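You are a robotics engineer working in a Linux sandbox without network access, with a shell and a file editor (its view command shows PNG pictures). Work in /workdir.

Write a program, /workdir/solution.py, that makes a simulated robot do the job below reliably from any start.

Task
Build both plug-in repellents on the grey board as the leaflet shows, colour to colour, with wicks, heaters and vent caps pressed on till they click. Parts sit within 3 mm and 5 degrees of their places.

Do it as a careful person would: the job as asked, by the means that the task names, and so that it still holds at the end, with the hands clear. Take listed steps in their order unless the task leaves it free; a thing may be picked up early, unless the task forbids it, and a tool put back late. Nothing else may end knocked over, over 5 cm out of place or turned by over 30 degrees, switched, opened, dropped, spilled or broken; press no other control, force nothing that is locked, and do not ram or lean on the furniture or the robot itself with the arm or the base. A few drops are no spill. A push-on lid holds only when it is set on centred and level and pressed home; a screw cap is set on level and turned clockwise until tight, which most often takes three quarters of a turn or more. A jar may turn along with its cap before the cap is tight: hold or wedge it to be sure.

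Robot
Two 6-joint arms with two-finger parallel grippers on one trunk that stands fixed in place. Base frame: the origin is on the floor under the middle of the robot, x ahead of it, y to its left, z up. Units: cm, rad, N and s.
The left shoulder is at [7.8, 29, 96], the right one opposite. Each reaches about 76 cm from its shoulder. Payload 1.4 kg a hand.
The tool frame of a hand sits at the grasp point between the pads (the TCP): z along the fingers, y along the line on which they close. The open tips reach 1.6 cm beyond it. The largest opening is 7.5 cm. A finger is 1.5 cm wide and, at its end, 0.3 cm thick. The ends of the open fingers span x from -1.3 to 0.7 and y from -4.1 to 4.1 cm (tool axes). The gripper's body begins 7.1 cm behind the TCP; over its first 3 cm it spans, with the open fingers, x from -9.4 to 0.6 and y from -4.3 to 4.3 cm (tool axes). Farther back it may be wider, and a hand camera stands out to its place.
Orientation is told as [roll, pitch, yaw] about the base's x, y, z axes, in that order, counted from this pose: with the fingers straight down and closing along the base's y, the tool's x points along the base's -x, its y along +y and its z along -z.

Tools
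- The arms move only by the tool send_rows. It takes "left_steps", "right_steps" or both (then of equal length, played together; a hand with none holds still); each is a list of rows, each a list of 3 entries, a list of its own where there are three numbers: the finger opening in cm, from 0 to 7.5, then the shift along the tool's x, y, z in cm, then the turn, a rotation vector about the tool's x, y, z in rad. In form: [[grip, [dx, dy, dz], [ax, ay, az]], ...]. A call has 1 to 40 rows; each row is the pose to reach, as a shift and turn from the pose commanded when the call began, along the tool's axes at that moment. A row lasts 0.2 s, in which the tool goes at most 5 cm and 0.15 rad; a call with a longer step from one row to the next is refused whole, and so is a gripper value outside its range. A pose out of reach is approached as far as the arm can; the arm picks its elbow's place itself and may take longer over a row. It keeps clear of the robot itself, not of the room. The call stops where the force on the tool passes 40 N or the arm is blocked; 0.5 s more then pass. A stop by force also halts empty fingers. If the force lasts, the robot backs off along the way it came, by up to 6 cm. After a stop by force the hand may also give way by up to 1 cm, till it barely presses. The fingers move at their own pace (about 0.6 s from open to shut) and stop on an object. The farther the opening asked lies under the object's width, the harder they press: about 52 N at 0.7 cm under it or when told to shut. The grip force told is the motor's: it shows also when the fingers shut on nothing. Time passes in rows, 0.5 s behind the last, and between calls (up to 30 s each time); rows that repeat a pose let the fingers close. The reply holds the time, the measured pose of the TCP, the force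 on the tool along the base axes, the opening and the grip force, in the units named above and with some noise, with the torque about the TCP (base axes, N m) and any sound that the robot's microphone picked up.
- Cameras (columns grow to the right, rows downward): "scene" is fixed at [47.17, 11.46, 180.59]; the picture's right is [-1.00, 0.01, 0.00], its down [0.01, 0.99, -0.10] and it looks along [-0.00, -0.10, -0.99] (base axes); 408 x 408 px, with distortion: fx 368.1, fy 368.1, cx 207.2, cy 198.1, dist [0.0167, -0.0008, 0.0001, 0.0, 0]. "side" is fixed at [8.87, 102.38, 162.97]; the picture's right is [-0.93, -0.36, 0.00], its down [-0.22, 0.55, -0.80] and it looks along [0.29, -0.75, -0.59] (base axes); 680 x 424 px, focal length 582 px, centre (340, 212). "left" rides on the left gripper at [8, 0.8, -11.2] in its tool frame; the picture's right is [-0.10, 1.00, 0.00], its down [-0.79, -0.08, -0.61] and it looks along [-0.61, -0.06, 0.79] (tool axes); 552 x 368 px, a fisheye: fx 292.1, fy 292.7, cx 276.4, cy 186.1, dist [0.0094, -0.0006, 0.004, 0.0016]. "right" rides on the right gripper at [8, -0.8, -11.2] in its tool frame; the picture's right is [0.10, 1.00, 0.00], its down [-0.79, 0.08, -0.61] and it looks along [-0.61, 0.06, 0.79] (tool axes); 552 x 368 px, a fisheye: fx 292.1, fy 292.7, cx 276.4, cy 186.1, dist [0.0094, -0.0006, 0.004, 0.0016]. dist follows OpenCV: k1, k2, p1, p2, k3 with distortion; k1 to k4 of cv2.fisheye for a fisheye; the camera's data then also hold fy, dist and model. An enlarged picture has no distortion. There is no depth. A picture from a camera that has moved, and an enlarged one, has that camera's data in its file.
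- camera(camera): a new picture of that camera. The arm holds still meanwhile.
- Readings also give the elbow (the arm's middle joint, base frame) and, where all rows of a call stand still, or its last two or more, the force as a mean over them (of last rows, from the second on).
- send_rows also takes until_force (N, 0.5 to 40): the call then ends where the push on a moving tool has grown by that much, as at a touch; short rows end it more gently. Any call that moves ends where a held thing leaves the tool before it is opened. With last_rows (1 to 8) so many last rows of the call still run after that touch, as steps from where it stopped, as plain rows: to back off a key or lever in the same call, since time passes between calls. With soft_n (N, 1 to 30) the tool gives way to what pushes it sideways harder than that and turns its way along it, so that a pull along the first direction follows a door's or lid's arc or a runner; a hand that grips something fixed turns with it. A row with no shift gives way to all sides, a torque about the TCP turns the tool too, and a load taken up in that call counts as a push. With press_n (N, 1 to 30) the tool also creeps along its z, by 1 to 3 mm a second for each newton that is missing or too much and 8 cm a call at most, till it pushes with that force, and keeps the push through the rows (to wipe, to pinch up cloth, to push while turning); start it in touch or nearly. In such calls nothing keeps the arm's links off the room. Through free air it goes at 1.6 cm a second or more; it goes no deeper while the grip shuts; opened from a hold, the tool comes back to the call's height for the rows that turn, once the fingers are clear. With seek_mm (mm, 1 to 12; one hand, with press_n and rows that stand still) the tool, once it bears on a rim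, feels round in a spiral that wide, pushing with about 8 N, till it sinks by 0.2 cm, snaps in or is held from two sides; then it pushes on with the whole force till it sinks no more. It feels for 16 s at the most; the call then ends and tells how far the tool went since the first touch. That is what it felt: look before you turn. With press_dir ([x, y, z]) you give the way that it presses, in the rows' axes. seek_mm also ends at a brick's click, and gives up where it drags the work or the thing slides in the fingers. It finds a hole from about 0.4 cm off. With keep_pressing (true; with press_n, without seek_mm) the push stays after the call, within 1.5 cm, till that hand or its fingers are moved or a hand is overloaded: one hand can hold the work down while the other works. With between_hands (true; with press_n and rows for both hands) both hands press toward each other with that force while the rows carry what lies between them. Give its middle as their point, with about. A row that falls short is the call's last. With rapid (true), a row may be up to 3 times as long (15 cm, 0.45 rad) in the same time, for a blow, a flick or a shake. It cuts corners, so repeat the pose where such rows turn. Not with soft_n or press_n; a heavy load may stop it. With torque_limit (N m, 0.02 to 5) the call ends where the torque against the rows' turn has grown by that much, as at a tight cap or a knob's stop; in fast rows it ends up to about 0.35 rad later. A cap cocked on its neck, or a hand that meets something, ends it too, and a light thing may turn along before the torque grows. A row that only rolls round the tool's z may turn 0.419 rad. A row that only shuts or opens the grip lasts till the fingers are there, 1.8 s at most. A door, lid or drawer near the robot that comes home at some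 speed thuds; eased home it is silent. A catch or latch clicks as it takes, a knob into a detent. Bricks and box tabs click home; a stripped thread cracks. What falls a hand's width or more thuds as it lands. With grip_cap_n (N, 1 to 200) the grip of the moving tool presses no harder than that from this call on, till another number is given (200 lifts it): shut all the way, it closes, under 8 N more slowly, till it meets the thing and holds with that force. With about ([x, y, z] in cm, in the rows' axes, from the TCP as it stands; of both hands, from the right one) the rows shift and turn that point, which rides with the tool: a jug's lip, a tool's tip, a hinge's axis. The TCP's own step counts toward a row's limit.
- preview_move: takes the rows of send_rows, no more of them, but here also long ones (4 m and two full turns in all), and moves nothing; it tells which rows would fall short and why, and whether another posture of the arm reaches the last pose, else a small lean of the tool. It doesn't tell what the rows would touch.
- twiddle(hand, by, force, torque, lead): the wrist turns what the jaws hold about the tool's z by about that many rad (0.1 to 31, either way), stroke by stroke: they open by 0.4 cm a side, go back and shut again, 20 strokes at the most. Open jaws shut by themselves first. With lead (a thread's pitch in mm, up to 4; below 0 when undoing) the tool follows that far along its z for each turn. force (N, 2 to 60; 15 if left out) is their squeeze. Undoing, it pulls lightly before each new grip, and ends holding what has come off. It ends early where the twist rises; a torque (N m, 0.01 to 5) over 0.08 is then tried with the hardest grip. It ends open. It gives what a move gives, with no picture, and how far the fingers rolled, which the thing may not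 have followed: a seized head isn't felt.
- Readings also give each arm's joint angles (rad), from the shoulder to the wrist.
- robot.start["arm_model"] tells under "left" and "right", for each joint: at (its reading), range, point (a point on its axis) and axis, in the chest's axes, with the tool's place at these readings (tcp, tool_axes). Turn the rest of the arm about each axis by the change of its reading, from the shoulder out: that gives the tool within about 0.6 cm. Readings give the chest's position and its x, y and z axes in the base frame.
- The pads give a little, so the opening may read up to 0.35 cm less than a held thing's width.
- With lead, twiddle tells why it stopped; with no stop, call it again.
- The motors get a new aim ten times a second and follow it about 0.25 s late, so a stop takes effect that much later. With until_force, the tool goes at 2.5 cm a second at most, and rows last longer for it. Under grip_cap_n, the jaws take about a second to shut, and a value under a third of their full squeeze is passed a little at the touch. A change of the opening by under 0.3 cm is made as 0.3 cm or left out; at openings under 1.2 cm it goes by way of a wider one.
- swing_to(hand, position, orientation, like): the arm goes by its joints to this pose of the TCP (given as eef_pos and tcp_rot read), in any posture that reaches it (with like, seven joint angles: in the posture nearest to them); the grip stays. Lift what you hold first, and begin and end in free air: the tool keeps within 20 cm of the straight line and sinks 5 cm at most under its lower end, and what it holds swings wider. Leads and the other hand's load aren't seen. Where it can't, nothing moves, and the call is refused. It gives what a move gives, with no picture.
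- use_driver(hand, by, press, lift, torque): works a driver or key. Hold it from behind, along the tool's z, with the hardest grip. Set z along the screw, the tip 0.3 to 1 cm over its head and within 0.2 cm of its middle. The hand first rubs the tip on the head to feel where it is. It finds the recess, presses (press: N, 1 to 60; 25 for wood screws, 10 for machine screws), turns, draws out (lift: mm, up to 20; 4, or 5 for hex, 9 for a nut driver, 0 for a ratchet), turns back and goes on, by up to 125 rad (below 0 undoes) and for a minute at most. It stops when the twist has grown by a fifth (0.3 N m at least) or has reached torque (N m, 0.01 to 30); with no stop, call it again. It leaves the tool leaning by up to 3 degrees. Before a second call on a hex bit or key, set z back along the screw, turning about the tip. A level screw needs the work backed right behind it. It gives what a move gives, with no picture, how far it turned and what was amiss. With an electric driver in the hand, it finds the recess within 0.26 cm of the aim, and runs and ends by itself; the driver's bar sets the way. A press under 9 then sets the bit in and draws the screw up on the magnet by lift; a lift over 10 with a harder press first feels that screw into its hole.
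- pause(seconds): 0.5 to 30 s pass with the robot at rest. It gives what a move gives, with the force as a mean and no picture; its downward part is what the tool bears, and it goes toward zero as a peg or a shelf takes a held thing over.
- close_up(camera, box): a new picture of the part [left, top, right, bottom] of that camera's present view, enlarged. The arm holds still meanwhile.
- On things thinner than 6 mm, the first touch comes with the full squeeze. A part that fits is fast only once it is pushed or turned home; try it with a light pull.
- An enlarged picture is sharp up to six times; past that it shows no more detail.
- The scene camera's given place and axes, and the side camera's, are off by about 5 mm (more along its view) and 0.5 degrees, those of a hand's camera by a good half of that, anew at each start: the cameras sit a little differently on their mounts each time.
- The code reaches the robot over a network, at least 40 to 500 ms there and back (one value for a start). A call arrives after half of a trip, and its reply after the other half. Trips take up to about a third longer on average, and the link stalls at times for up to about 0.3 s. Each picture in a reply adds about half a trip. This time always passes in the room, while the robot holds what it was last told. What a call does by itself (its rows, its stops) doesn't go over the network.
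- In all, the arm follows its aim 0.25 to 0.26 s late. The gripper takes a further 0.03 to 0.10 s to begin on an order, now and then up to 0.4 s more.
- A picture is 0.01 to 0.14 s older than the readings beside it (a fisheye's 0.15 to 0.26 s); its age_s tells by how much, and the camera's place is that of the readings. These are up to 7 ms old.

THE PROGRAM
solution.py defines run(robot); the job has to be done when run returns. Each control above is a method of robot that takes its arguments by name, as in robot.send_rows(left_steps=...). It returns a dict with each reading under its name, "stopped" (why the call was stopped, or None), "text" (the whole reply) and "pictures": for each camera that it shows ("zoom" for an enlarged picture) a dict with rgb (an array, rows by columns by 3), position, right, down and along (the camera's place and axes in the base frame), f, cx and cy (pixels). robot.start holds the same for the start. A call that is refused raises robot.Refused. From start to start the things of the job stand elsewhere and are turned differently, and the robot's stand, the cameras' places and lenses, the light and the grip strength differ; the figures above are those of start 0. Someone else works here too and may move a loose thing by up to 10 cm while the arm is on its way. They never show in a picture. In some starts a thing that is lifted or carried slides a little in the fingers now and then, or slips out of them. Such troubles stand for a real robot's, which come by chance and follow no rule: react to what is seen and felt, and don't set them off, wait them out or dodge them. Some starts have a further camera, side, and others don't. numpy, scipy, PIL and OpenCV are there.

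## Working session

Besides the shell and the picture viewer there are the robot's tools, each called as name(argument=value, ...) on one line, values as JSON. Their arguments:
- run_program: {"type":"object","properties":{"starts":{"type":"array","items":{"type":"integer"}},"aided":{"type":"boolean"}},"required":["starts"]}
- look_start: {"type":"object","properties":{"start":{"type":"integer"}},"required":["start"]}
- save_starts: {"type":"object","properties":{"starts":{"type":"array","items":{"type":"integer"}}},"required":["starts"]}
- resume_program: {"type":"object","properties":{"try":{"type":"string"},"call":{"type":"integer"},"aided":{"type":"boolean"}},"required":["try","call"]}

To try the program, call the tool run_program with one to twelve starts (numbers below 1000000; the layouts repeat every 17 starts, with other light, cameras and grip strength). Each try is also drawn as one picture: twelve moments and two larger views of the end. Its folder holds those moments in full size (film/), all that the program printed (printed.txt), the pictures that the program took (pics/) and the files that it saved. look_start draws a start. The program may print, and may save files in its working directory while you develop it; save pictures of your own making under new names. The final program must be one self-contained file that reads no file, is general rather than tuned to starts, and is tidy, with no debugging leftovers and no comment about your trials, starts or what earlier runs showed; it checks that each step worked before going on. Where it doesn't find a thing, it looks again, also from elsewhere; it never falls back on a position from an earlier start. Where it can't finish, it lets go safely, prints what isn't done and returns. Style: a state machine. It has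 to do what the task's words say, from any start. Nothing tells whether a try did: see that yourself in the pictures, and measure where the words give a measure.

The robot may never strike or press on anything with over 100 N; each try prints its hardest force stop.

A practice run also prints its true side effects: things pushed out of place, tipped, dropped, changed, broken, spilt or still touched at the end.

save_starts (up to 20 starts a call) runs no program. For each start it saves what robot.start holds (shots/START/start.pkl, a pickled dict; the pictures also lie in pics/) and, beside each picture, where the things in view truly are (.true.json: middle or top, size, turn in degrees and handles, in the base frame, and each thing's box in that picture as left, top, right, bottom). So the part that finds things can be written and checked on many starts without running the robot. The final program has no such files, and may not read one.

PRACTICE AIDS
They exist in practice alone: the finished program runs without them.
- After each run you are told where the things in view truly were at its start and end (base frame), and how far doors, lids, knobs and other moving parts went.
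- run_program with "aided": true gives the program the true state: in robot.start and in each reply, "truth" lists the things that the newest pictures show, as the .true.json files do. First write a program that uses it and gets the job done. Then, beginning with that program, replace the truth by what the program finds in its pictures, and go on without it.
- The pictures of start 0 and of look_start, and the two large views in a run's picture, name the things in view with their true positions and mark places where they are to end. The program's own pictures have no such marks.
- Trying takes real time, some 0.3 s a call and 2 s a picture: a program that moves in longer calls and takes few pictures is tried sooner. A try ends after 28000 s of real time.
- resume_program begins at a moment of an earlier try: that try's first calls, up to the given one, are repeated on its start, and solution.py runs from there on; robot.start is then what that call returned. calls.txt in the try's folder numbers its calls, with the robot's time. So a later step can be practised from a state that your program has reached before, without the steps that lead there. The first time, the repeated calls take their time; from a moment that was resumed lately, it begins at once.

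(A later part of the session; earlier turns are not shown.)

```bash
cd /workdir && ls && wc -l src/* && cat build.sh && ls runs | tail -30
```

```text
__pycache__
ba.py
build.sh
c1.py
c2.py
c3.py
dv.py
ed.py
h_dev.py
h_survey.py
k1.py
k10.py
k11.py
k12.py
k13.py
k14.py
k15.py
k16.py
k17.py
k18.py
k2.py
k3.py
k4.py
k5.py
k6.py
k7.py
k8.py
k9.py
lay.py
mont.py
nt.sh
p1.py
p2.py
pics
pm.py
runs
shots
solution.py
src
start0
t1.py
t2.py
t3.py
t4.py
t5.py
t6.py
top.py
tr.py
v
x1.py
x2.py
x3.py
x4.py
x5.py
  168 src/a_base.py
  110 src/b_shape.py
  188 src/c_view.py
  215 src/d_parts.py
  135 src/e_find.py
  230 src/f_plan.py
  216 src/g_arm.py
  147 src/h_room.py
  437 src/i_job.py
 1846 total
#!/bin/sh
# ./build.sh | ./build.sh final | ./build.sh FOLDER CALL [experiment.py]
cd /workdir
if [ "$1" = final ]; then cat src/*.py | grep -v '# DEV$' > solution.py
elif [ -n "$1" ]; then (cat src/*.py h_dev.py; echo "RESUME = ('$1', $2)"; [ -n "$3" ] && cat $3) > solution.py
else (cat src/*.py h_dev.py; echo "RESUME = None") > solution.py; fi
python3 -m py_compile solution.py
006_start35
007_start1
008_start1
008_start18
009_start102
009_start103
009_start104
009_start109
009_start110
009_start112
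010_start1
010_start2
011_start2
012_start1
013_start1
013_start18
013_start35
013_start52
014_start2
015_start2
016_start4
016_start6
017_start4
017_start6
018_start4
018_start6
019_start17
019_start25
020_start20
020_start22
```

```bash
cd /workdir && cat src/i_job.py
```

```text
# ---------------------------------------------------------------- the job

STEPS = {"bottle": {colour: BOTTLE for colour in SIDES}, "wick": {colour: WICK for colour in SIDES},
         "heater": HEATER, "cap": CAP}
PRESS_FORCES, MOST_PRESSES, MOST_EFFORT = (19, 29, 36, 38), 5, 22


def fit(view, kind, frame, others, reach, stiffness):
    """Finds a thing within reach (cm) of its expected pose in a close view. Gives the share that fits, and the pose."""
    ray, grain, best = apply(frame, kind.middle) - view.camera[:3, 3], 0.15 + 0.03 * kind.radius, (0.0, frame)
    steps = grain * np.array([2, 1.4, 1, 0.6, 0.3, 0.15])
    for farther, yaw in ((0, 0), (0.07, 0), (-0.07, 0), (0, 0.1), (0, -0.1), (0, 0.22), (0, -0.22))[:7 if reach > 2 else 3]:
        start = turned_about(shifted(frame, farther * ray), kind.middle, yaw)
        start = slide(view, kind.shape, start, others, reach, grain)[1]
        best = max(best, refine(view, kind.shape, start, others, frame, stiffness, steps), key=lambda row: row[0])
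        if best[0] > 0.7:
            break
    for farther in (0.02, -0.02, 0.035, -0.035):
        if 0.35 < best[0] < 0.82:
            start = slide(view, kind.shape, shifted(best[1], farther * ray), others, 0.3, 0.06)[1]
            best = max(best, refine(view, kind.shape, start, others, frame, stiffness, steps[3:]), key=lambda row: row[0])
    keep(view, [(kind.shape, best[1])], others, kind.name)  # DEV
    return best


def aligned(kind, frame, goal):
    """The goal pose; for a turned part, spun about its axis to lie nearest to frame."""
    if not kind.turned:
        return goal
    relative = inv(goal) @ frame
    return goal @ spin(Z * math.atan2(relative[1, 0] - relative[0, 1], relative[0, 0] + relative[1, 1]))


def misfit(part, seat):
    """How far the part strays sideways from over its seat at the most, and how high over it it is."""
    off = inv(aligned(part.kind, part.pose, seat)) @ part.pose
    return np.linalg.norm((apply(off, part.kind.cloud) - part.kind.cloud)[:, :2], axis=1).max(), off[2, 3]


class Job:
    """The state machine. Each state is a method that gives the next state."""

    def __init__(self, robot):
        self.room, self.arms = Room(robot), [Arm(robot, hand) for hand in HANDS]
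        self.failures = Trouble, robot.Refused, np.linalg.LinAlgError
        self.arm = self.part = self.place = self.move = None
        self.built, self.unheard, self.presses, self.effort = {}, [], 0, 0

    def run(self, state):
        while state:
            note("state", state.__name__)  # DEV
            try:
                state = state()
            except self.failures as trouble:
                print("Trouble:", trouble)
                note("TROUBLE", trouble)  # DEV
                self.effort += 2
                state = self.recover if self.effort < MOST_EFFORT + 8 else self.give_up

    @property
    def way(self):
        return SEATS[self.place[0]]

    def seat(self, name, colour):
        """Where a part belongs. A wick goes by its bottle, which has some play in its ring."""
        seat = self.room.board.pose @ pose((SIDES[colour], RING_Y, SEATS[name].height))
        if name == "wick":
            seat[:2, 3] = apply(self.built["bottle", colour].pose, Z * 5)[:2]
        return seat

    def take_arm(self, arm):
        for other in self.arms:
            if other is not arm:
                other.park(self.room.things)
        self.arm = arm

    # ------------------------------------------------------------ seeing with the hand's camera

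    def bodies_near(self, *left_out):
        tool = self.arm.tool[:3, 3]
        return [self.arm.fingers] + [thing.body for thing in self.room.without(*left_out)
                                     if np.linalg.norm(thing.middle - tool) < 32]

    def sight(self, thing, reach):
        """Corrects the arm's place by a thing that it sees. Gives the picture, which also takes in the current part.

        The heaters and caps that are home have no play, so they count as part of the board."""
        arm, kind = self.arm, copy.copy(thing.kind)
        fixed = [part for (name, _), part in self.built.items() if thing is self.room.board and name in ("heater", "cap")]
        for part in fixed:
            kind.shape = kind.shape.joined(part.kind.shape, (inv(thing.pose) @ part.pose)[:3, 3])
        if arm.mount_share < 0.6 and arm.opening > 2.5 and not arm.part:
            arm.calibrate()
        view = arm.look(np.vstack([thing.points, around(thing.middle, kind.radius * 0.6 + reach), self.part.points]))
        fits = [fit(view, kind, frame, self.bodies_near(thing, *fixed), reach, springs(1.5, 0.06))
                for frame in both_ways(kind, thing.pose)[:2 if reach > 2 else 1]]
        share, seen = max(fits, key=lambda row: row[0])
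        offset = apply(seen, kind.middle) - thing.middle
        note("sight", kind.name, [round(row[0], 2) for row in fits], offset, np.degrees(turn_of(seen @ inv(thing.pose))))  # DEV
        if share < 0.45 or share > fits[0][0] + 0.1 or (np.linalg.norm(offset) > 3.0 and not thing.doubted):
            thing.handled = thing.doubted = True
            raise Trouble(f"the {kind.name} is not where it was")
        if thing is not self.room.board:
            thing.pose = turned_about(thing.pose, kind.middle, turn_of(fits[0][1] @ inv(thing.pose))[2])
        arm.believe(thing.pose @ inv(fits[0][1]) @ arm.tool)
        note("  arm", arm.hand, arm.shift, np.degrees(turn_of(arm.twist)), "q", arm.joints(arm.tool)[0])  # DEV
        view.camera = arm.tool @ arm.mount
        return view

    def measure(self, view, starts, stiffness):
        """The pose of the current part as this picture shows it, or else a closer one; None if neither does."""
        part, best = self.part, (0.45, None)
        for closer in (False, True)[view is None:]:
            view = self.arm.look(around(part.middle, part.kind.radius + 1.0)) if closer else view
            for start in starts:
                share, seen = 0.0, start
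                for _ in range(4):
                    before, (share, seen) = seen, fit(view, part.kind, seen, self.bodies_near(part), 1.2, stiffness)
                    if angle_between(before, seen) < 0.04:
                        break
                best = max(best, (share, seen), key=lambda row: row[0])
                note("measure", closer, round(share, 2))  # DEV
                if best[0] > (0.6 if closer else 0.68):
                    return best[1]
        return best[1]

    def sight_held(self, view=None):
        """Finds how the part sits in the fingers, in which it may have slid or swung."""
        arm = self.arm
        starts = [arm.tool @ spin(Y * pitch) @ inv(arm.grip.tool) for pitch in (0, 0.22, -0.22, 0.45, -0.45)]
        seen = self.measure(view, starts, springs((0.4, 0.1, 0.4), (0.02, 0.12, 0.03), arm.tool[:3, :3]))
        if seen is not None:
            note("held", (apply(seen, self.part.kind.middle) - self.part.middle) @ arm.tool[:3, :3], np.degrees(turn_of(seen @ inv(self.part.pose)) @ arm.tool[:3, :3]))  # DEV
            arm.grip = arm.grip._replace(tool=inv(seen) @ arm.tool)
            arm.take_along()

    def sight_with_bottle(self, bottle):
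        """Finds the held wick and the bottle that takes it in one close picture."""
        view = self.arm.look(np.vstack([around(self.part.middle, WICK.radius + 0.8), bottle.points]))
        self.sight_held(view)
        share, seen = fit(view, BOTTLE, bottle.pose, self.bodies_near(bottle), 0.5, springs((0.1, 0.1, 0.01), 0.002))
        note("support", round(share, 2), (seen - bottle.pose)[:3, 3])  # DEV
        if share > 0.45:
            self.room.mount(bottle, seen)

    def sight_seated(self, reach):
        """Gives the height over its seat of the part that was put there, unless it has gone astray."""
        part, seat = self.part, self.seat(*self.place)
        seen = self.measure(self.sight(self.room.board, reach), [part.pose], springs((0.2, 0.2, 0.6), 0.06))
        if seen is not None:
            self.room.mount(part, seen)
        stray, height = misfit(part, seat)
        note("seated", (inv(seat) @ part.pose)[:3, 3], np.degrees(turn_of(inv(aligned(part.kind, part.pose, seat)) @ part.pose)), round(stray, 2))  # DEV
        if not self.arm.clicked and (seen is None or stray > 0.9 or height > self.way.engaged + 0.2):
            self.unseat()
        return height

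    def unseat(self):
        del self.room.mounted[self.part]
        raise Trouble(f"the {self.place[0]} does not sit on its place")

    # ------------------------------------------------------------ states: finding and choosing

    def survey(self):
        self.take_arm(None)
        self.room.survey([arm.part for arm in self.arms])
        return self.look_around if self.room.missing() else self.choose

    def look_around(self):
        """Searches with the hands' cameras for what the fixed ones don't show."""
        for arm, bearing in itertools.product(self.arms, (0.3, -0.3, -0.9)):
            if self.room.missing() and not any(other.part for other in self.arms):
                self.take_arm(arm)
                arm.swing(OUTWARD[arm.hand] * bearing)
                self.room.search(arm, Paints(arm.overview()))
        return self.choose

    def glance(self):
        return self.survey if self.room.is_disturbed() else self.choose

    def choose(self):
        """Takes the next step of the leaflet, with the part and seat that suit each other best."""
        room, self.effort = self.room, self.effort + 1
        steps = [(name, colour) for name in STEPS for colour in SIDES if (name, colour) not in self.built]
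        if not steps or self.effort > MOST_EFFORT or not room.all(BOARD):
            return self.finish
        if self.part in room.mounted and self.place in steps:
            return self.press
        if any(arm.part for arm in self.arms):
            return self.replan
        options = [(plan_move(room.things, self.arms, part, self.seat(*place), room.rests(part)), part, place)
                   for place in steps if place[0] == steps[0][0]
                   for part in room.all(STEPS[place[0]][place[1]]) if part not in room.mounted]
        if not options:
            raise Trouble(f"no {steps[0][0]} is in sight")

        def total(option):
            move, part, place = option
            rest = [other.cost if other else 100 for other, thing, seat in options if thing is not part and seat != place]
            return min(rest, default=0) + (1.01 * move.cost - 0.5 * (move.arm is self.arm) if move else 101)

        self.move, self.part, self.place = min(options, key=total)
        note("choose", self.place, self.part.middle, [row[0] and round(float(row[0].cost), 1) for row in options], self.move and (self.move.arm.hand, self.move.grip.width, self.move.seated))  # DEV
        self.presses = 0
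        return self.fetch if self.move else self.drag

    def replan(self, direct=True):
        """Finds a new way on for the part that is in the hand."""
        arm = next(arm for arm in self.arms if arm.part)
        self.effort += 1
        self.take_arm(arm)
        move = plan_move(self.room.things, self.arms, self.part, self.seat(*self.place), self.room.rests(self.part),
                         (arm, arm.grip), direct and self.effort < MOST_EFFORT)
        self.move = (move or self.move._replace(goal=self.move.start, seated=False))._replace(start=self.move.start)
        return self.carry

    # ------------------------------------------------------------ states: moving a part

    def hover(self, aim, height, gap):
        """Brings the hand over the tool pose that aim gives for the part as it is seen. Gives that pose."""
        arm = self.arm
        arm.gap = gap
        arm.travel(self.room.things, backed(aim(), height))
        for reach in (3.5, 1.0, 1.0):
            self.sight(self.part, reach)
            tool = aim()
            above = backed(tool, arm.tool[2, 3] - tool[2, 3])
            if distance_between(above, arm.tool) < 1.0 and angle_between(above, arm.tool) < 0.06:
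                break
            arm.line(backed(tool, height - 1))
        return tool

    def drag(self):
        part = self.part
        drag = plan_drag(self.room.things, self.arms, part, self.room.is_on_table)
        if drag is None:
            raise Trouble(f"the {part.kind.name} is out of reach")
        arm = drag.arm
        self.take_arm(arm)
        tool = self.hover(lambda: tip_pose(top_of(part), drag.tool[:3, :3]), 4.0, 3.0)
        arm.gap, part.handled = 0.0, True
        arm.line(shifted(tool, Z * 2.0))
        arm.settle(shifted(tool, Z * 0.5), 0.15)
        arm.touch(4, [arm.tool] * 6)
        note("on top", arm.tool[:3, 3] - tool[:3, 3], arm.force)  # DEV
        arm.touch(4, [shifted(arm.tool, drag.shift * part) for part in np.linspace(0.05, 1, 20)])
        arm.line(shifted(arm.tool, Z * 4.0))
        part.pose = shifted(part.pose, (arm.tool - tool)[:3, 3] * [1, 1, 0])
        return self.survey

    def fetch(self):
        part, move, arm = self.part, self.move, self.move.arm
        self.take_arm(arm)
        part.pose = move.start
        tool = self.hover(lambda: part.pose @ move.grip.tool, HOVER, move.grip.gap)
        if not is_usable(self.room.things, arm, tool, move.grip.gap):
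            return self.choose
        arm.line(backed(tool, 3.5), backed(tool, 1.0))
        for _ in range(3):
            stopped = arm.line(tool, pace=0.5, until_force=15)
            if distance_between(tool, arm.tool) < 0.2:
                break
        note("down", stopped, arm.tool[:3, 3] - tool[:3, 3], arm.force)  # DEV
        if distance_between(tool, arm.tool) > 0.6:
            part.handled = True
            raise Trouble(f"the fingers don't get down to the {part.kind.name}")
        arm.grasp(part, move.grip)
        arm.line(shifted(arm.tool, Z * HOVER), pace=1.2)
        return self.carry

    def carry(self):
        arm, move = self.arm, self.move
        arm.travel(self.room.things, shifted(move.goal, Z * (self.way.clear if move.seated else HOVER)) @ arm.grip.tool)
        return self.insert if move.seated else self.set_down

    def set_down(self):
        arm, part, goal = self.arm, self.part, self.move.goal
        for block in self.room.all(BLOCK):
            if rests_on(Thing(part.kind, goal), block):
                on_block = inv(block.pose) @ goal
                self.sight(block, 3.0)
                goal = block.pose @ on_block
        self.sight_held()
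        tool = aligned(part.kind, part.pose, goal) @ arm.grip.tool
        arm.line(shifted(tool, Z * 3.0), shifted(tool, Z * 1.5))
        arm.touch(3, [shifted(tool, Z * (arm.tool - tool)[2, 3])] * 10)
        note("set down", arm.tool[:3, 3] - tool[:3, 3], arm.force)  # DEV
        arm.believe(shifted(arm.tool, Z * np.clip((tool - arm.tool)[2, 3], -1.5, 1.5)))
        arm.let_go(arm.grip.gap)
        part.pose = shifted(goal, (part.pose - goal)[:3, 3] * [1, 1, 0])
        arm.line(backed(arm.tool, HOVER))
        return self.survey if any(thing.doubted and thing.handled for thing in self.room.things) else self.choose

    def line_up(self):
        """Brings the held part to just over its seat. Gives the tool pose that has it home, if that can be had."""
        arm, part, way = self.arm, self.part, self.way
        for attempt in range(6):
            view = self.sight(self.room.board, 0.8 if attempt else 3.0)
            if part.kind is WICK:
                self.sight_with_bottle(self.built["bottle", self.place[1]])
            else:
                self.sight_held(view)
            seat = self.seat(*self.place)
            stray, height = misfit(part, seat)
            home = aligned(part.kind, part.pose, seat) @ arm.grip.tool
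            note("align", (inv(seat) @ part.pose)[:3, 3], round(stray, 2))  # DEV
            if height < way.mouth + 0.7 and stray < 0.22 + 0.04 * attempt:
                return home
            if not is_usable(self.room.without(part), arm, shifted(home, Z * way.lowest), arm.grip.gap):
                return None
            arm.line(shifted(home, Z * max(height, way.mouth + 0.8)), shifted(home, Z * way.mouth), pace=0.8)
        raise Trouble(f"the {part.kind.name} does not line up with its place")

    def insert(self):
        arm, part, way = self.arm, self.part, self.way
        arm.clicked = False
        for attempt, force in enumerate((8, 12, 16)):
            home = self.line_up()
            if home is None:
                return self.replan
            stopped = arm.line(shifted(home, Z * ((arm.tool - home)[2, 3] - 0.25)), shifted(home, Z * (way.lowest or -0.2)),
                               pace=0.45, until_force=force)
            note("lowered", bool(stopped), arm.tool[:3, 3] - home[:3, 3], arm.force)  # DEV
            if (attempt or part.kind is not WICK) and (arm.tool - home)[2, 3] > way.engaged:
                arm.send([arm.tool] * 4, press_n=8, press_dir=(-arm.read[2, :3]).tolist(), seek_mm=4)
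                note("sought", arm.tool[:3, 3] - home[:3, 3], arm.force, arm.reply["stopped"])  # DEV
            if (arm.tool - home)[2, 3] < way.engaged or arm.clicked:
                arm.let_go(arm.grip.gap)
                self.room.mount(part, aligned(part.kind, part.pose, self.seat(*self.place)))
                arm.line(backed(arm.tool, 4.0))
                return self.verify if arm.clicked or part.kind in (BOTTLE, WICK) else self.press
            arm.line(shifted(home, Z * way.mouth))
        raise Trouble(f"the {part.kind.name} does not go in")

    # ------------------------------------------------------------ states: pressing home and checking

    def straddle(self, tool):
        """Sets the fingers about the wick's rod. A wick that leans has its collar on the bottle's rim: they right it."""
        arm, part = self.arm, self.part
        bore, collar, top = apply(part.pose, np.outer((1.9, 5.3, 6.5), Z)) * [1, 1, 0]
        upright, lean, leans = shifted(tool, bore - collar), top - bore, misfit(part, self.seat(*self.place))[1] > 0.33
        arm.line(*[shifted(upright, lean + Z * height) for height in (2.0, 0.7)], pace=0.8)
        arm.set_gap(self.way.press_gap)
        if leans:
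            stops = [shifted(upright, Z * 0.7 + shift) for shift in (-0.4 * unit(lean), 0.3 * unit(lean), 0)]
            arm.line(*stops, pace=0.2)
        return upright

    def press(self):
        part, way = self.part, self.way
        arm, tool = plan_press(self.room.things, self.arms, part, self.arm)
        if arm is None:
            raise Trouble(f"the {part.kind.name} can't be pressed home")
        self.take_arm(arm)
        arm.gap, arm.clicked = 2.8, False
        arm.travel(self.room.things, shifted(tool, Z * 3.8))
        if part.kind is BOTTLE:
            return self.verify
        for reach in (3.0, 0.8):
            self.sight_seated(reach)
            tool = tip_pose(apply(part.pose, way.press_point), tool[:3, :3])
            if np.linalg.norm((tool - arm.tool)[:2, 3]) < 1.0:
                break
            arm.line(shifted(tool, Z * 2.8))
        self.presses += 1
        home = tip_pose(apply(self.seat(*self.place), way.press_point), tool[:3, :3])
        if part.kind is WICK:
            tool = self.straddle(tool)
        else:
            arm.gap = way.press_gap
            arm.line(shifted(tool, Z * 2.0), shifted(tool, Z * 0.6), pace=0.8)
        arm.touch(6, [shifted(tool, Z * (arm.tool - tool)[2, 3])] * 7)
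        note("touch", arm.tool[:3, 3] - home[:3, 3], arm.force)  # DEV
        is_perched = part.kind is WICK and (arm.tool - home)[2, 3] > 0.42 and self.presses < 3
        arm.push(lowest_tip(tool[:3, :3]), () if is_perched else PRESS_FORCES)
        note("eased", arm.tool[:3, 3] - home[:3, 3], arm.force)  # DEV
        arm.gap = 2.8
        arm.line(shifted(arm.tool, Z * 1.0), shifted(arm.tool, Z * 4.0))
        return self.verify

    def verify(self):
        part, seat = self.part, self.seat(*self.place)
        height = self.sight_seated(1.5)
        if part.kind is BOTTLE:
            if height > 0.35:
                self.unseat()
        elif not self.arm.clicked:
            if self.presses < MOST_PRESSES:
                return self.press
            if height > 0.3:
                self.unseat()
            self.unheard.append(self.place)
        if part.kind is BOTTLE:
            seat[:2, 3] = part.middle[:2]
        self.room.mount(part, seat)
        self.built[self.place], self.effort = part, 0
        return self.glance

    # ------------------------------------------------------------ states: trouble and the end

    def recover(self):
        """Gets the hand clear. What it still holds is put aside; then the table is looked at anew."""
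        arm = self.arm
        if arm and not arm.parked:
            if arm.part and arm.opening < 0.25:
                arm.part = None
            arm.line(shifted(arm.tool, Z * 3.5) if arm.part else backed(arm.tool, 3.5))
            if arm.part:
                self.part.doubted = True
                return self.replan(direct=False)
        return self.survey

    def give_up(self):
        """Lowers whatever is still held till it rests, and lets go of it."""
        for arm in self.arms:
            with contextlib.suppress(*self.failures):
                if arm.part:
                    arm.touch(3, [arm.tool] * 25)
                    arm.let_go(arm.grip.gap)
                    arm.line(backed(arm.tool, HOVER))
        return self.finish

    def finish(self):
        for arm in self.arms:
            with contextlib.suppress(*self.failures):
                arm.park(self.room.things)
        undone = [f"{colour} {name}" for name in STEPS for colour in SIDES if (name, colour) not in self.built]
        print("Not done: " + ", ".join(undone) if undone else "Both repellents are built.")
        for name, colour in self.unheard:
            print(f"The {colour} {name} sits on its place, but was not heard to click.")


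def run(robot):
    job = Job(robot)
    job.run(job.survey)
```

```bash
cd /workdir && ./build.sh && cat src/f_plan.py src/d_parts.py
```

```text
# ---------------------------------------------------------------- planning grips and ways

HOVER, REGRASP_COST, LEAST_MARGIN = 5.5, 4.0, 0.05
Move = collections.namedtuple("Move", "cost arm grip start goal seated")
Drag = collections.namedtuple("Drag", "cost arm tool shift")


def clearances(things, points, margins):
    """The distance of each point from the table and the things, in multiples of its margin."""
    flat, margins = points.reshape(-1, 3), np.broadcast_to(margins, points.shape[:-1]).ravel()
    distance = flat[:, 2] - TABLE_Z
    for thing in things:
        corners = thing.points
        near = np.flatnonzero(flat[:, 2] < corners[:, 2].max() + 3 * margins)
        beyond = np.abs(flat[near, :2] - (corners.max(0) + corners.min(0))[:2] / 2) - np.ptp(corners, axis=0)[:2] / 2
        near = near[beyond.max(1) < 3 * margins[near] + 0.5]
        distance[near] = np.minimum(distance[near], thing.distance(flat[near]))
    return (distance / margins).reshape(points.shape[:-1])


def hand_room(things, arm, tools, gap, slack=0.0):
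    """Room (1 is just enough) about the finger ends, and about the rest of the hand and arm, at each tool pose."""
    cloud = hand_cloud(round(gap, 1))
    size = np.linalg.norm(cloud * [1, 0, 1], axis=1)
    room = clearances(things, placed(tools, cloud), 0.06 + 0.07 * size + slack)
    links = clearances(things, arm_points(arm.hand, arm.joints(tools)[0]), 5.0 + slack)
    return room[..., size < 3.5].min(-1), np.minimum(room[..., size >= 3.5].min(-1), links.min(-1) ** 3)


def backed(tools, distance):
    """Tool poses drawn back from a grip: upwards, but in the plane of the pads."""
    across = tools[..., :3, 1]
    return shifted(tools, distance * unit(Z - across * across[..., 2:]))


def is_steep(tools):
    return (tools[..., 2, 2] < -0.4) & (np.abs(tools[..., 2, 1]) < 0.72)


def posture_costs(arm, tools, rise, least=LEAST_MARGIN):
    """How awkward each tool pose is for the arm, there and rise above it; infinite where it can't be had."""
    q, margin = arm.joints(tools)
    margin = np.minimum(margin, arm.joints(shifted(tools, Z * rise))[1])
    cost = 0.012 / np.maximum(margin, 0.01) ** 2 + 0.5 * q[..., 4] ** 2 + 0.1 * q[..., 5] ** 2
    cost += 6 * tools[..., 2, 1] ** 2 + 2 * (1 + tools[..., 2, 2]) ** 2
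    outer = placed(tools, np.array([(10.2, 0, -11.1), (-10, 0, -6.4)]))[..., 2].min(-1)
    return np.where((margin > least) & (outer > TABLE_Z + 0.8), cost, np.inf)


def room_costs(things, arm, tools, gap, rise, least=1.0):
    way = np.stack([backed(tools, part * rise) for part in (0, 0.25, 0.6, 1)], -3)
    ends, rest = (room.min(-1) for room in hand_room(things, arm, way, gap))
    return np.where(np.minimum(ends, rest) >= least, 0.7 * np.exp(1 - ends) + 2 * np.exp(1.5 * (1 - rest)), np.inf)


def is_usable(things, arm, tool, gap):
    """Whether a planned tool pose will still do, now that the hand's camera has seen the place."""
    return np.isfinite(posture_costs(arm, tool, 2.0, 0.004) + room_costs(things, arm, tool, gap, 2.0, 0.45))


def rate_grips(things, arms, kind, frame, grips, rise, checked=True):
    """For a thing at frame: the cost of each grip for each arm, and the spin of the thing that has this cost."""
    level = -math.atan2(frame[2, 0], frame[2, 1]) + np.pi / 2 if abs(frame[2, 2]) < 0.7 else 0.0
    frames = np.array([frame @ spin(Z * (level + angle))
                       for angle in (np.radians(np.arange(0, 360, 10)) if kind.turned else [0.0])])
    tools = frames[:, None] @ np.array([row.tool for row in grips])
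    gaps, steep = np.array([row.gap for row in grips]), is_steep(tools)
    costs = np.full((len(arms), *steep.shape), np.inf)
    for arm, cost in zip(arms, costs):
        cost[steep] = posture_costs(arm, tools[steep], rise)
        for gap in np.unique(gaps) if checked else ():
            chosen = np.isfinite(cost) & (gaps == gap)
            if chosen.any():
                cost[chosen] += room_costs(things, arm, tools[chosen], gap, rise)
    return costs.min(1), frames[costs.argmin(1)]


def plan_move(things, arms, part, seat, rests, held=None, direct=True):
    """The first move on the cheapest way of the part to its seat, with up to two stops at rests for a new grip.

    held is (arm, grip) when the part is in a hand already; without direct, the first move ends at a rest."""
    kind, way = part.kind, SEATS[part.kind.name]
    others = [thing for thing in things if thing is not part]
    grips = kind.grips + ([held[1]] if held else [])
    own = np.array([row.cost for row in grips])
    if held:
        start = np.full((len(arms), len(grips)), np.inf)
        start[arms.index(held[0]), -1] = 0.0
    else:
        start, start_frames = rate_grips(things, arms, kind, part.pose, grips, HOVER)
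    if not np.isfinite(start).any():
        return None
    goal, goal_frames = rate_grips(others, arms, kind, shifted(seat, Z * way.lowest), grips, way.clear - way.lowest)
    goal += [0.0 if way.lowest else 0.8 * math.acos(-row.tool[2, 2]) ** 2 for row in grips]
    tables, checked = np.full((1, *goal.shape), np.inf), {}
    if rests and (not direct or (start + own + goal).min() > 2 * REGRASP_COST):
        tables = np.array([rate_grips(others, arms, kind, rest, grips, HOVER, False)[0] + 0.5 + cost for rest, cost in rests])
    for _ in range(60):
        # carry[n]: the cost from each grip on, with n stops at the most; onward[n]: the same from each rest on.
        carry, onward, ends = [own + goal], [], [goal, goal if direct else goal + np.inf]
        for end in ends:
            onward.append(REGRASP_COST + (tables + carry[-1]).min((1, 2)))
            carry.append(own + np.minimum(end, (tables + onward[-1][:, None, None]).min(0)))
        total = start + carry[-1]
        first = choice = np.unravel_index(total.argmin(), total.shape)
        if not np.isfinite(total[first]):
            return None
        chain = []
        for depth in (1, 0):
            if (own + ends[depth])[choice] <= carry[depth + 1][choice]:
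                break
            chain.append((tables[:, choice[0], choice[1]] + onward[depth]).argmin())
            choice = np.unravel_index((tables[chain[-1]] + carry[depth]).argmin(), total.shape)
        if all(index in checked for index in chain):
            frame = checked[chain[0]][first] if chain else shifted(goal_frames[first], -Z * way.lowest)
            return Move(total[first], arms[first[0]], grips[first[1]], None if held else start_frames[first], frame, not chain)
        for index in set(chain) - set(checked):
            rest, cost = rests[index]
            tables[index], checked[index] = rate_grips(others + [Thing(kind, rest)], arms, kind, rest, grips, HOVER)
            tables[index] += cost
    return None


def way_through(hand, corners, step=1.0):
    """Tool poses along a way through rows of joint angles, step rows of top speed apart and easing at the ends."""
    knots = np.linspace(0, len(corners) - 1, 30 * len(corners) - 29)
    rows = np.stack([np.interp(knots, np.arange(len(corners)), column) for column in np.transpose(corners)], 1)
    tools = forward(hand, rows)
    shifts = np.linalg.norm(np.diff(tools[:, :3, 3], axis=0), axis=1)
    turns = Rotation.from_matrix(tools[1:, :3, :3] @ tools[:-1, :3, :3].transpose(0, 2, 1)).magnitude()
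    length = np.r_[0, np.cumsum(np.max([shifts / 4.2, turns / 0.135, np.abs(np.diff(rows, axis=0)).max(1) / 0.2], 0))]
    count = int(length[-1] / step) + 3
    speed = np.minimum(np.minimum(np.arange(count), np.arange(count)[::-1]) * 0.4 + 0.35, 1)
    marks = np.cumsum(speed) / speed.sum() * length[-1]
    return forward(hand, np.stack([np.interp(marks, length, column) for column in rows.T], 1))


def drawn_back(hand, q, rise, pull):
    """The posture with the wrist higher by rise and nearer by pull, as far as the joints allow."""
    joint = arm_points(hand, q)[2] - BASE[hand]
    reach = math.hypot(*joint[:2]) - SHOULDER
    place = np.array([max(reach - pull, min(reach, 16.0)), joint[2] + rise])
    shoulder, elbow = bend_to(*place * min(1, max(UPPER + FORE - 1.5, math.hypot(reach, joint[2])) / math.hypot(*place)))
    pitch = np.clip(q[1:4].sum() - shoulder - elbow, min(q[3], LOW[3] + 0.12), max(q[3], HIGH[3] - 0.12))
    return np.array([q[0], shoulder, elbow, pitch, *q[4:]])


def plan_way(things, arm, start, end, gap, load=None):
    """The corners of a clear way between two postures. load holds the points of a held part, in the tool frame."""
    ends, best = arm.as_true(forward(arm.hand, np.array([start, end]))), (-np.inf, None)
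    for rise, pull in sorted(itertools.product((0, 3, 6, 10, 15, 22), (0, 5, 12)), key=lambda row: row[0] + 0.7 * row[1]):
        rises = np.maximum(ends[:, 2, 3].min() + rise - ends[:, 2, 3], 0)
        corners = [start, drawn_back(arm.hand, start, rises[0], pull), drawn_back(arm.hand, end, rises[1], pull), end]
        tools = arm.as_true(way_through(arm.hand, corners, 0.4))
        away = np.linalg.norm(tools[:, None, :3, 3] - ends[:, :3, 3], axis=2).min(1)
        slack = np.minimum(0.3 * away, 1.8)[:, None]
        room = np.minimum(*hand_room(things, arm, tools, gap, slack))
        if load is not None:
            room = np.minimum(room, clearances(things, placed(tools, load), 0.3 + slack).min(-1))
        worth = room.min() / np.clip(min(room[0], room[-1]), 0.3, 1)
        if worth > 0.95:
            return corners
        best = max(best, (worth, corners), key=lambda row: row[0])
    return best[1] if best[0] > 0.4 else None


def lowest_tip(axes):
    """The middle of the lowest edge of the finger ends, in the tool frame."""
    return np.array([TIP_FRONT if axes[2, 0] < 0 else TIP_BACK, -0.28 * np.clip(3 * axes[2, 1], -1, 1), TIP])


def tip_pose(point, axes):
    return pose(point, axes) @ pose(-lowest_tip(axes))


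def plan_press(things, arms, part, busy):
    """The arm and tool pose that push most nearly straight down on a part with the finger ends.

    The busy arm is favoured, and so are fingers that close along the lean of a wick."""
    way = SEATS[part.kind.name]
    point, best = apply(part.pose, way.press_point), (np.inf, None, None)
    tools = np.array([tip_pose(point, hand_axes(heading, tilt)) for heading in np.radians(np.arange(0, 360, 10))
                      for tilt in np.radians(np.arange(3, 52, 3))])
    for arm in arms:
        cost = posture_costs(arm, tools, 3.0) + 1000 * (part.kind is WICK) * np.cross(tools[:, :3, 1], part.pose[:3, 2] * [1, 1, 0])[:, 2] ** 2
        chosen = np.flatnonzero(np.isfinite(cost))
        if len(chosen):
            joint = arm_points(arm.hand, arm.joints(tools[chosen])[0])[:, 2] - point
            cost = cost[chosen] + 12 * np.hypot(joint[:, 0], joint[:, 1]) / joint[:, 2] - (2.0 if arm is busy else 0)
            cost += room_costs(things, arm, shifted(tools[chosen], Z * 0.45), way.press_gap + 0.6, 3.0)
            best = min(best, (cost.min(), arm, tools[chosen[cost.argmin()]]), key=lambda row: row[0])
    return best[1:]


def top_of(part):
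    """Where to put a finger on a lying part."""
    heights = part.points[:, 2]
    point = part.kind.cloud[heights > heights.max() - 0.15].mean(0) * ([0, 0, 1] if part.kind.turned else 1)
    return np.r_[apply(part.pose, point)[:2], heights.max()]


def plan_drag(things, arms, part, is_on_table):
    """How to draw a low part, with the shut fingers on top of it, to where it can be gripped."""
    kind, point, best = part.kind, top_of(part), Drag(np.inf, None, None, None)
    others = [thing for thing in things if thing is not part]
    if point[2] > TABLE_Z + 4:
        return None
    rolls = kind.turned and abs(part.pose[2, 2]) < 0.5
    along = math.atan2(part.pose[1, 2], part.pose[0, 2])
    angles = [along, along + np.pi] if rolls else np.radians(np.arange(0, 360, 20))
    for arm in arms:
        bearing = math.atan2(*(point - BASE[arm.hand])[1::-1])
        tools = np.array([tip_pose(point, hand_axes(bearing, tilt) @ turn(Z * roll))
                          for tilt in np.radians(np.arange(5, 72, 2.5)) for roll in np.radians(np.arange(-105, 106, 15))])
        costs = 0.3 * posture_costs(arm, tools, 3.0, 0.008)
        tools, costs = tools[np.isfinite(costs)], costs[np.isfinite(costs)]
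        for angle, length in itertools.product(angles, (5, 8, 11, 14)) if len(tools) else ():
            shift = length * np.array([math.cos(angle), math.sin(angle), 0])
            room = clearances(others, part.points + Z + np.linspace(0, 1, 9)[:, None, None] * shift, 0.9).min(1)
            if not is_on_table(point + shift) or room.min() < min(room[0] - 0.3, 1):
                continue
            end = Thing(kind, shifted(part.pose, shift))
            cost = 0.15 * length + 2 * rate_grips(others + [end], arms, kind, end.pose, kind.grips, HOVER)[0].min()
            if cost < best.cost:
                cost = cost + costs + 0.3 * posture_costs(arm, shifted(tools, shift), 3.0, 0.008)
                cost += np.max([room_costs(others, arm, shifted(tools, part * shift), 0.0, 3.0) for part in (0, 0.5, 1)], 0)
                best = min(best, Drag(cost.min(), arm, tools[cost.argmin()], shift), key=lambda row: row.cost)
    return best if best.arm else None


# ---------------------------------------------------------------- the hand and the things of the job

TIP, TIP_FRONT, TIP_BACK = 1.6, 0.55, -0.64
FINGER = np.array([[TIP, TIP_BACK, 0.0, 0.28], [-1.03, -2.8, 0.04, 0.76], [-5.4, -6.94, 0.3, 2.55]])
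SIDES = {"orange": -5.5, "blue": 5.5}
RING_Y, SOCKET, PLATE_TOP, STRIP_TOP, BLOCK_TOP = -1.95, 5.2, 1.2, 6.4, 4.7


def fingers_shape(gap):
    shape = Shape()
    for side in (-1, 1):
        tip, knee, root = ([(x, side * (gap / 2 + y), z) for x in (TIP_FRONT, back) for y in (inner, outer)]
                           for z, back, inner, outer in FINGER)
        shape.block(tip + knee, "black").block(knee + root, "black")
        shape.line(tip[0], tip[1], 1, 4).line(tip[0], tip[2], 1, 6)
        for corner in (1, 2):
            shape.line(tip[corner], knee[corner], 1, 12).line(knee[corner], root[corner], 1, 12)
    return shape.block(CORNERS * [10.25, 13, 3] + [-9.6, -6.5, -9.3], "black")


@functools.lru_cache(None)
def hand_cloud(gap):
    """Points on the fingers, the gripper's body, its motor and its camera, in the tool frame."""
    points = []
    for z in (1.6, 1.0, 0.3, -0.4, -1.03, -2.0, -3.0, -4.2, -5.4):
        back, inner, outer = (np.interp(-z, -FINGER[:, 0], column) for column in FINGER.T[1:])
        points += [(x, side * (gap / 2 + y), z) for side in (-1, 1) for y in (inner, outer)
                   for x in np.linspace(back, TIP_FRONT, 3 if z > -1.5 else 4)]
    half = max(4.3, gap / 2 + 2.75)
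    points += [(x, y, z) for z in (-6.4, -9.6) for x in np.linspace(-10, 0.65, 5) for y in np.linspace(-half, half, 5)]
    points += [(-4.4 + 3.1 * math.cos(a), 3.1 * math.sin(a), z) for z in (-12, -14.5, -17, -19.5) for a in range(6)]
    points += [(x, 0, -12.5) for x in (0.5, 2.5, 4.5, 6.5)] + list(CORNERS * [2.6, 4, 2.6] + [7.6, -2, -13.7])
    return np.array(points + [(10.2, 0, -11.1), (8.9, 0, -11.1)])


Grip = collections.namedtuple("Grip", "tool width gap cost")


def grip(point, depth, axes, width, cost=0.0, spare=1.8):
    """The grip that has this point between the pads, depth beyond the TCP."""
    return Grip(pose(point, axes) @ pose((0.1 * (TIP - depth), 0, -depth)), width, min(width + spare, 7.5), cost)


def top_grip(lowest, axes, width, cost):
    """The grip on a stub, with the finger ends coming no lower than a point on its axis."""
    tool = pose(lowest, axes) @ pose((0, 0, -TIP))
    ends = apply(tool, [(TIP_FRONT, 0, TIP), (TIP_BACK, 0, TIP), (-1.2, 0, 0.9)])
    middle = apply(tool, (-0.1, 0, TIP - 0.3))
    return Grip(shifted(tool, np.r_[lowest[:2] - middle[:2], lowest[2] - ends[:, 2].min()]), width, width + 1.8, cost)


class Kind:
    """A sort of thing: its looks, the room it takes, how it rests on the table and how it is held.

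    Solids are rows (is round, low corner, high corner)."""

    def __init__(self, name, paints, shape, solids, rests=(np.eye(4),), grips=(), turned=False, middle=None):
        self.name, self.paints, self.shape = name, paints, shape
        self.solids, self.rests, self.turned = solids, rests, turned
        points = []
        for is_round, low, high in solids:
            angle = np.arange(8) * np.pi / 4
            rim = np.c_[np.cos(angle), np.sin(angle)]
            rim = rim if is_round else np.round(rim)
            points += [np.add(low, np.subtract(high, low) * [*(0.5 + 0.5 * xy), z]) for xy in rim for z in (0, 0.5, 1)]
        self.cloud = np.array(points)
        self.middle = np.array(middle) if middle else (self.cloud.min(0) + self.cloud.max(0)) / 2
        self.radius = np.linalg.norm(self.cloud - self.middle, axis=1).max()
        self.grips = [row for row in grips if self.distance(apply(row.tool, hand_cloud(row.width + 0.4))).min() > 0.12]

    def distance(self, points):
        """Signed distance of points in the thing's frame from its solids."""
        nearest = np.full(len(points), np.inf)
        for is_round, low, high in self.solids:
            half, offset = np.subtract(high, low) / 2, points - np.add(high, low) / 2
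            out = np.abs(offset) - half
            if is_round:
                out = np.c_[np.hypot(offset[:, 0], offset[:, 1]) - half[0], out[:, 2]]
            nearest = np.minimum(nearest, np.linalg.norm(np.maximum(out, 0), axis=1) + np.minimum(out.max(1), 0))
        return nearest


def cylinder(radius, low, high, x=0.0, y=0.0):
    return True, (x - radius, y - radius, low), (x + radius, y + radius, high)


def lying(radius, middle):
    return pose(Z * radius) @ spin(Y * np.pi / 2) @ pose(-Z * middle)


PITCHES = np.radians(np.arange(-176.25, 180, 7.5))
TILTS = np.radians(np.arange(-45, 68, 7.5))


def board_kind():
    shape = Shape().box((-11, -6.25, 0), (11, 6.25, PLATE_TOP), "plate", 0.3, (24, 14, 1))
    shape.box((-10, 0.86, PLATE_TOP), (10, 5.645, STRIP_TOP), "white", 1.0, (30, 8, 8))
    solids = [(False, (-11, -6.25, 0), (11, 6.25, PLATE_TOP)), (False, (-10, 0.85, 0), (10, 5.65, STRIP_TOP))]
    top = STRIP_TOP + 0.005
    for colour, x in SIDES.items():
        shape.lathe([(2.35, PLATE_TOP, colour, 0.6), (2.35, 2.5, colour, 1), (1.9, 2.5, colour, 1),
                     (1.9, PLATE_TOP, colour, 0.4)], (x, RING_Y))
        shape.lathe([(2.005, top, colour, 0.7), (1.845, top, colour, 0.7)], (x, RING_Y + SOCKET))
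        for side in (-0.95, 0.95):
            shape.lathe([(0.26, top, "hole", 0.3), (0, top, "hole", 0)], (x + side, RING_Y + SOCKET))
        solids.append(cylinder(2.35, 0, 2.5, x, RING_Y))
    return Kind("board", ("white", "plate"), shape, solids)


def block_kind():
    low, high = (-3, -8.5, 0), (3, 8.5, BLOCK_TOP)
    return Kind("block", ("wood",), Shape().box(low, high, "wood", 1, (8, 20, 6)), [(False, low, high)])


def leaflet_kind():
    """The frame lies in the sheet: x along its foot, z up its slope, y into the stand behind it."""
    shape = Shape().block(CORNERS * [42, 0.2, 30.6] - [21, 0, 0], "white")
    corners = [(-21, 0, 0), (21, 0, 0), (21, 0, 30.6), (-21, 0, 30.6)]
    for start, end in zip(corners, corners[1:] + corners[:1]):
        shape.line(start, end, 1, 30)
    shape.box((5.7, -0.01, 2.6), (19.4, 0.1, 7.2), "ink", 0).box((-7, -0.01, 4.3), (2, 0.1, 10), "ink", 0)
    return Kind("leaflet", ("white", "orange", "blue"), shape, [(False, (-21, 0, 0), (21, 14, 30.6))], [spin(-X * np.pi / 6)], middle=(0, 0, 15.3))


def bottle_kind():
    shape = Shape().lathe([(0, 0, "amber", 0), (1.57, 0, "amber", 0.3), (1.75, 0.18, "amber", 1), (1.755, 1.57, "amber", 0),
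                           (1.768, 1.59, "white", 1), (1.768, 3.41, "amber", 1), (1.75, 3.43, "amber", 0),
                           (1.75, 3.8, "amber", 0), (1.68, 4.04, "amber", 0), (1.06, 4.6, "unknown", 0.3),
                           (0.768, 4.6, "amber", 0.4), (0.768, 5.4, "unknown", 0.6), (0.505, 5.4, "amber", 0.6),
                           (0.505, 4.0, "amber", 0), (0, 4.0, "amber", 0)])
    grips = [grip(Z * 3.1, 0.3, hand_axes(0, pitch), 3.5) for pitch in PITCHES]
    grips += [top_grip(Z * 4.6, hand_axes(0, tilt), 1.55, 2.0) for tilt in TILTS]
    return Kind("bottle", ("amber",), shape, [cylinder(1.77, 0, 4.2), cylinder(0.8, 0, 5.4)],
                [np.eye(4), lying(1.77, 2.7)], grips, True)


def wick_kind():
    shape = Shape().lathe([(0, 0, "black", 0), (0.25, 0, "black", 1), (0.35, 0.25, "black", 0), (0.35, 4.9, "hole", 0),
                           (0.88, 4.9, "grey", 0), (0.88, 4.0, "white", 0.5), (1.15, 4.0, "white", 1),
                           (1.15, 5.22, "white", 0.7), (1.07, 5.3, "white", 0.7), (0.35, 5.3, "black", 1),
                           (0.35, 6.85, "black", 0), (0.25, 7.1, "black", 1), (0, 7.1, "black", 0)])
    grips = [grip(Z * 4.65, 0.98, hand_axes(0, pitch), 2.3) for pitch in PITCHES]
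    grips += [grip(Z * z, 1.2, hand_axes(0, pitch), 0.7, 2.0, 1.0) for pitch in PITCHES[::2] for z in (0.8, 6.45)]
    for side, axes in itertools.product((-1, 1), (np.eye(3), turn(Z * np.radians(5)))):
        grips.append(grip(axes @ (0.55, 0, 4.65), TIP, axes @ turn(side * X * np.pi / 2) @ turn(-Y * np.pi / 2), 1.3, 1.0))
    return Kind("wick", ("white", "black"), shape, [cylinder(0.35, 0, 7.1), cylinder(1.15, 4.0, 5.3)], [lying(1.15, 3.55)], grips, True)


def cap_kind(colour):
    shape = Shape().lathe([(1.6, 0, colour, 1), (2.1, 0, colour, 1), (2.1, 1.7, colour, 1), (0.59, 1.7, colour, 1),
                           (0.59, 1.0, colour, 1), (1.6, 1.0, colour, 0.5), (1.6, 0, colour, 0)])
    grips = [grip(Z * (0.85 + 0.42 * np.sign(math.cos(pitch))), 0.85, hand_axes(0, pitch), 4.2) for pitch in PITCHES]
    return Kind("cap", (colour,), shape, [cylinder(2.1, 0, 1.7)],
                [np.eye(4), lying(2.1, 0.85), pose(Z * 1.7) @ spin(X * np.pi)], grips, True)


def heater_kind(colour):
    shape = Shape().lathe([(1.3, 0, "white", 1), (2.5, 0, "white", 1), (2.51, 0.4, colour, 1), (2.51, 2.6, "white", 1),
                           (2.5, 3.0, "white", 1), (1.5, 3.0, "grey", 1), (1.5, 3.8, "grey", 1), (0.635, 3.8, "grey", 1),
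                           (0.635, 2.0, "hole", 0), (1.3, 2.0, "hole", 0), (1.3, 0, "hole", 0)])
    shape.box((-1.75, 1.7, 0.08), (1.75, 6.85, 2.46), colour, 0.6, (10, 14, 7))
    for side in (-0.95, 0.95):
        shape.lathe([(0, -1.8, "steel", 0), (0.2, -1.8, "steel", 0.3), (0.2, 0, "steel", 0)], (side, SOCKET))
    solids = [cylinder(2.5, 0, 3.0), cylinder(1.5, 0, 3.8), (False, (-1.8, 0, 0), (1.8, 6.9, 2.5)),
              (False, (-1.15, 5.0, -1.8), (1.15, 5.4, 0))]
    grips = []
    for along in (-np.pi / 2, np.pi / 2):
        grips += [grip((0, y, 1.55), 0.6, hand_axes(along, pitch), 3.6, cost)
                  for pitch in PITCHES for y, cost in ((4.5, 0.0), (5.5, 0.3))]
        grips += [grip(Z * 1.75, 0.4, hand_axes(along + swing, tilt), 5.0, 1.0 + swing ** 2)
                  for tilt in TILTS for swing in np.radians(np.arange(-36, 37, 12))]
    grips += [top_grip(Z * 3.17, hand_axes(heading, tilt), 3.0, 2.5)
              for tilt in TILTS for heading in np.radians(np.arange(0, 360, 12))]
    rests = [spin(X * 0.233) @ pose((0, 2.5, 0))]
    return Kind("heater", (colour,), shape, solids, [pose((0, -4.5, 0)) @ rest for rest in rests], grips)


BOARD, BLOCK, LEAFLET, BOTTLE, WICK = board_kind(), block_kind(), leaflet_kind(), bottle_kind(), wick_kind()
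HEATER = {colour: heater_kind(colour) for colour in SIDES}
CAP = {colour: cap_kind(colour) for colour in SIDES}
ROBOT = Kind("robot", (), Shape(), [(False, (-8, -42.5, 81), (17, 42.5, 86)), cylinder(6.5, 0, 175, -1, 0),
                                cylinder(5.5, 86, 100, 6, 30), cylinder(5.5, 86, 100, 6, -30)])
HEATER_ON_BLOCK, HEATER_WEIGHT = pose((0, 1.0, BLOCK_TOP)), np.array([0, 1.7, 0])
HEATER_PINS = np.array([(x, SOCKET, -0.9) for x in (-1.15, 0, 1.15)])

# Per part: its height over the table when home. Then, over that: where it is clear of everything, where it is just
# short of the first touch, how high it may be let go and how low it is brought in the hand. Last, the point and the
# finger opening to press it home with.
Seat = collections.namedtuple("Seat", "height clear mouth engaged lowest press_point press_gap")
SEATS = {"bottle": Seat(PLATE_TOP, 6.5, 1.9, 0.65, 0.0, (0, 0, 5.4), 2.8),
         "wick": Seat(1.89, 6.3, 5.2, 2.0, 1.0, (0, 0, 5.3), 0.9),
         "heater": Seat(STRIP_TOP, 4.5, 2.9, 1.2, 0.0, (0, 4.4, 2.5), 1.2),
         "cap": Seat(STRIP_TOP + 3.0, 3.5, 1.3, 0.5, 0.0, (0, 0, 1.7), 2.2)}


class Thing:
    def __init__(self, kind, frame):
        self.kind, self.pose, self.handled, self.doubted = kind, frame, False, False

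    @property
    def body(self):
        return self.kind.shape, self.pose

    @property
    def middle(self):
        return apply(self.pose, self.kind.middle)

    @property
    def points(self):
        return apply(self.pose, self.kind.cloud)

    def distance(self, points):
        return self.kind.distance(apply(inv(self.pose), points))
```

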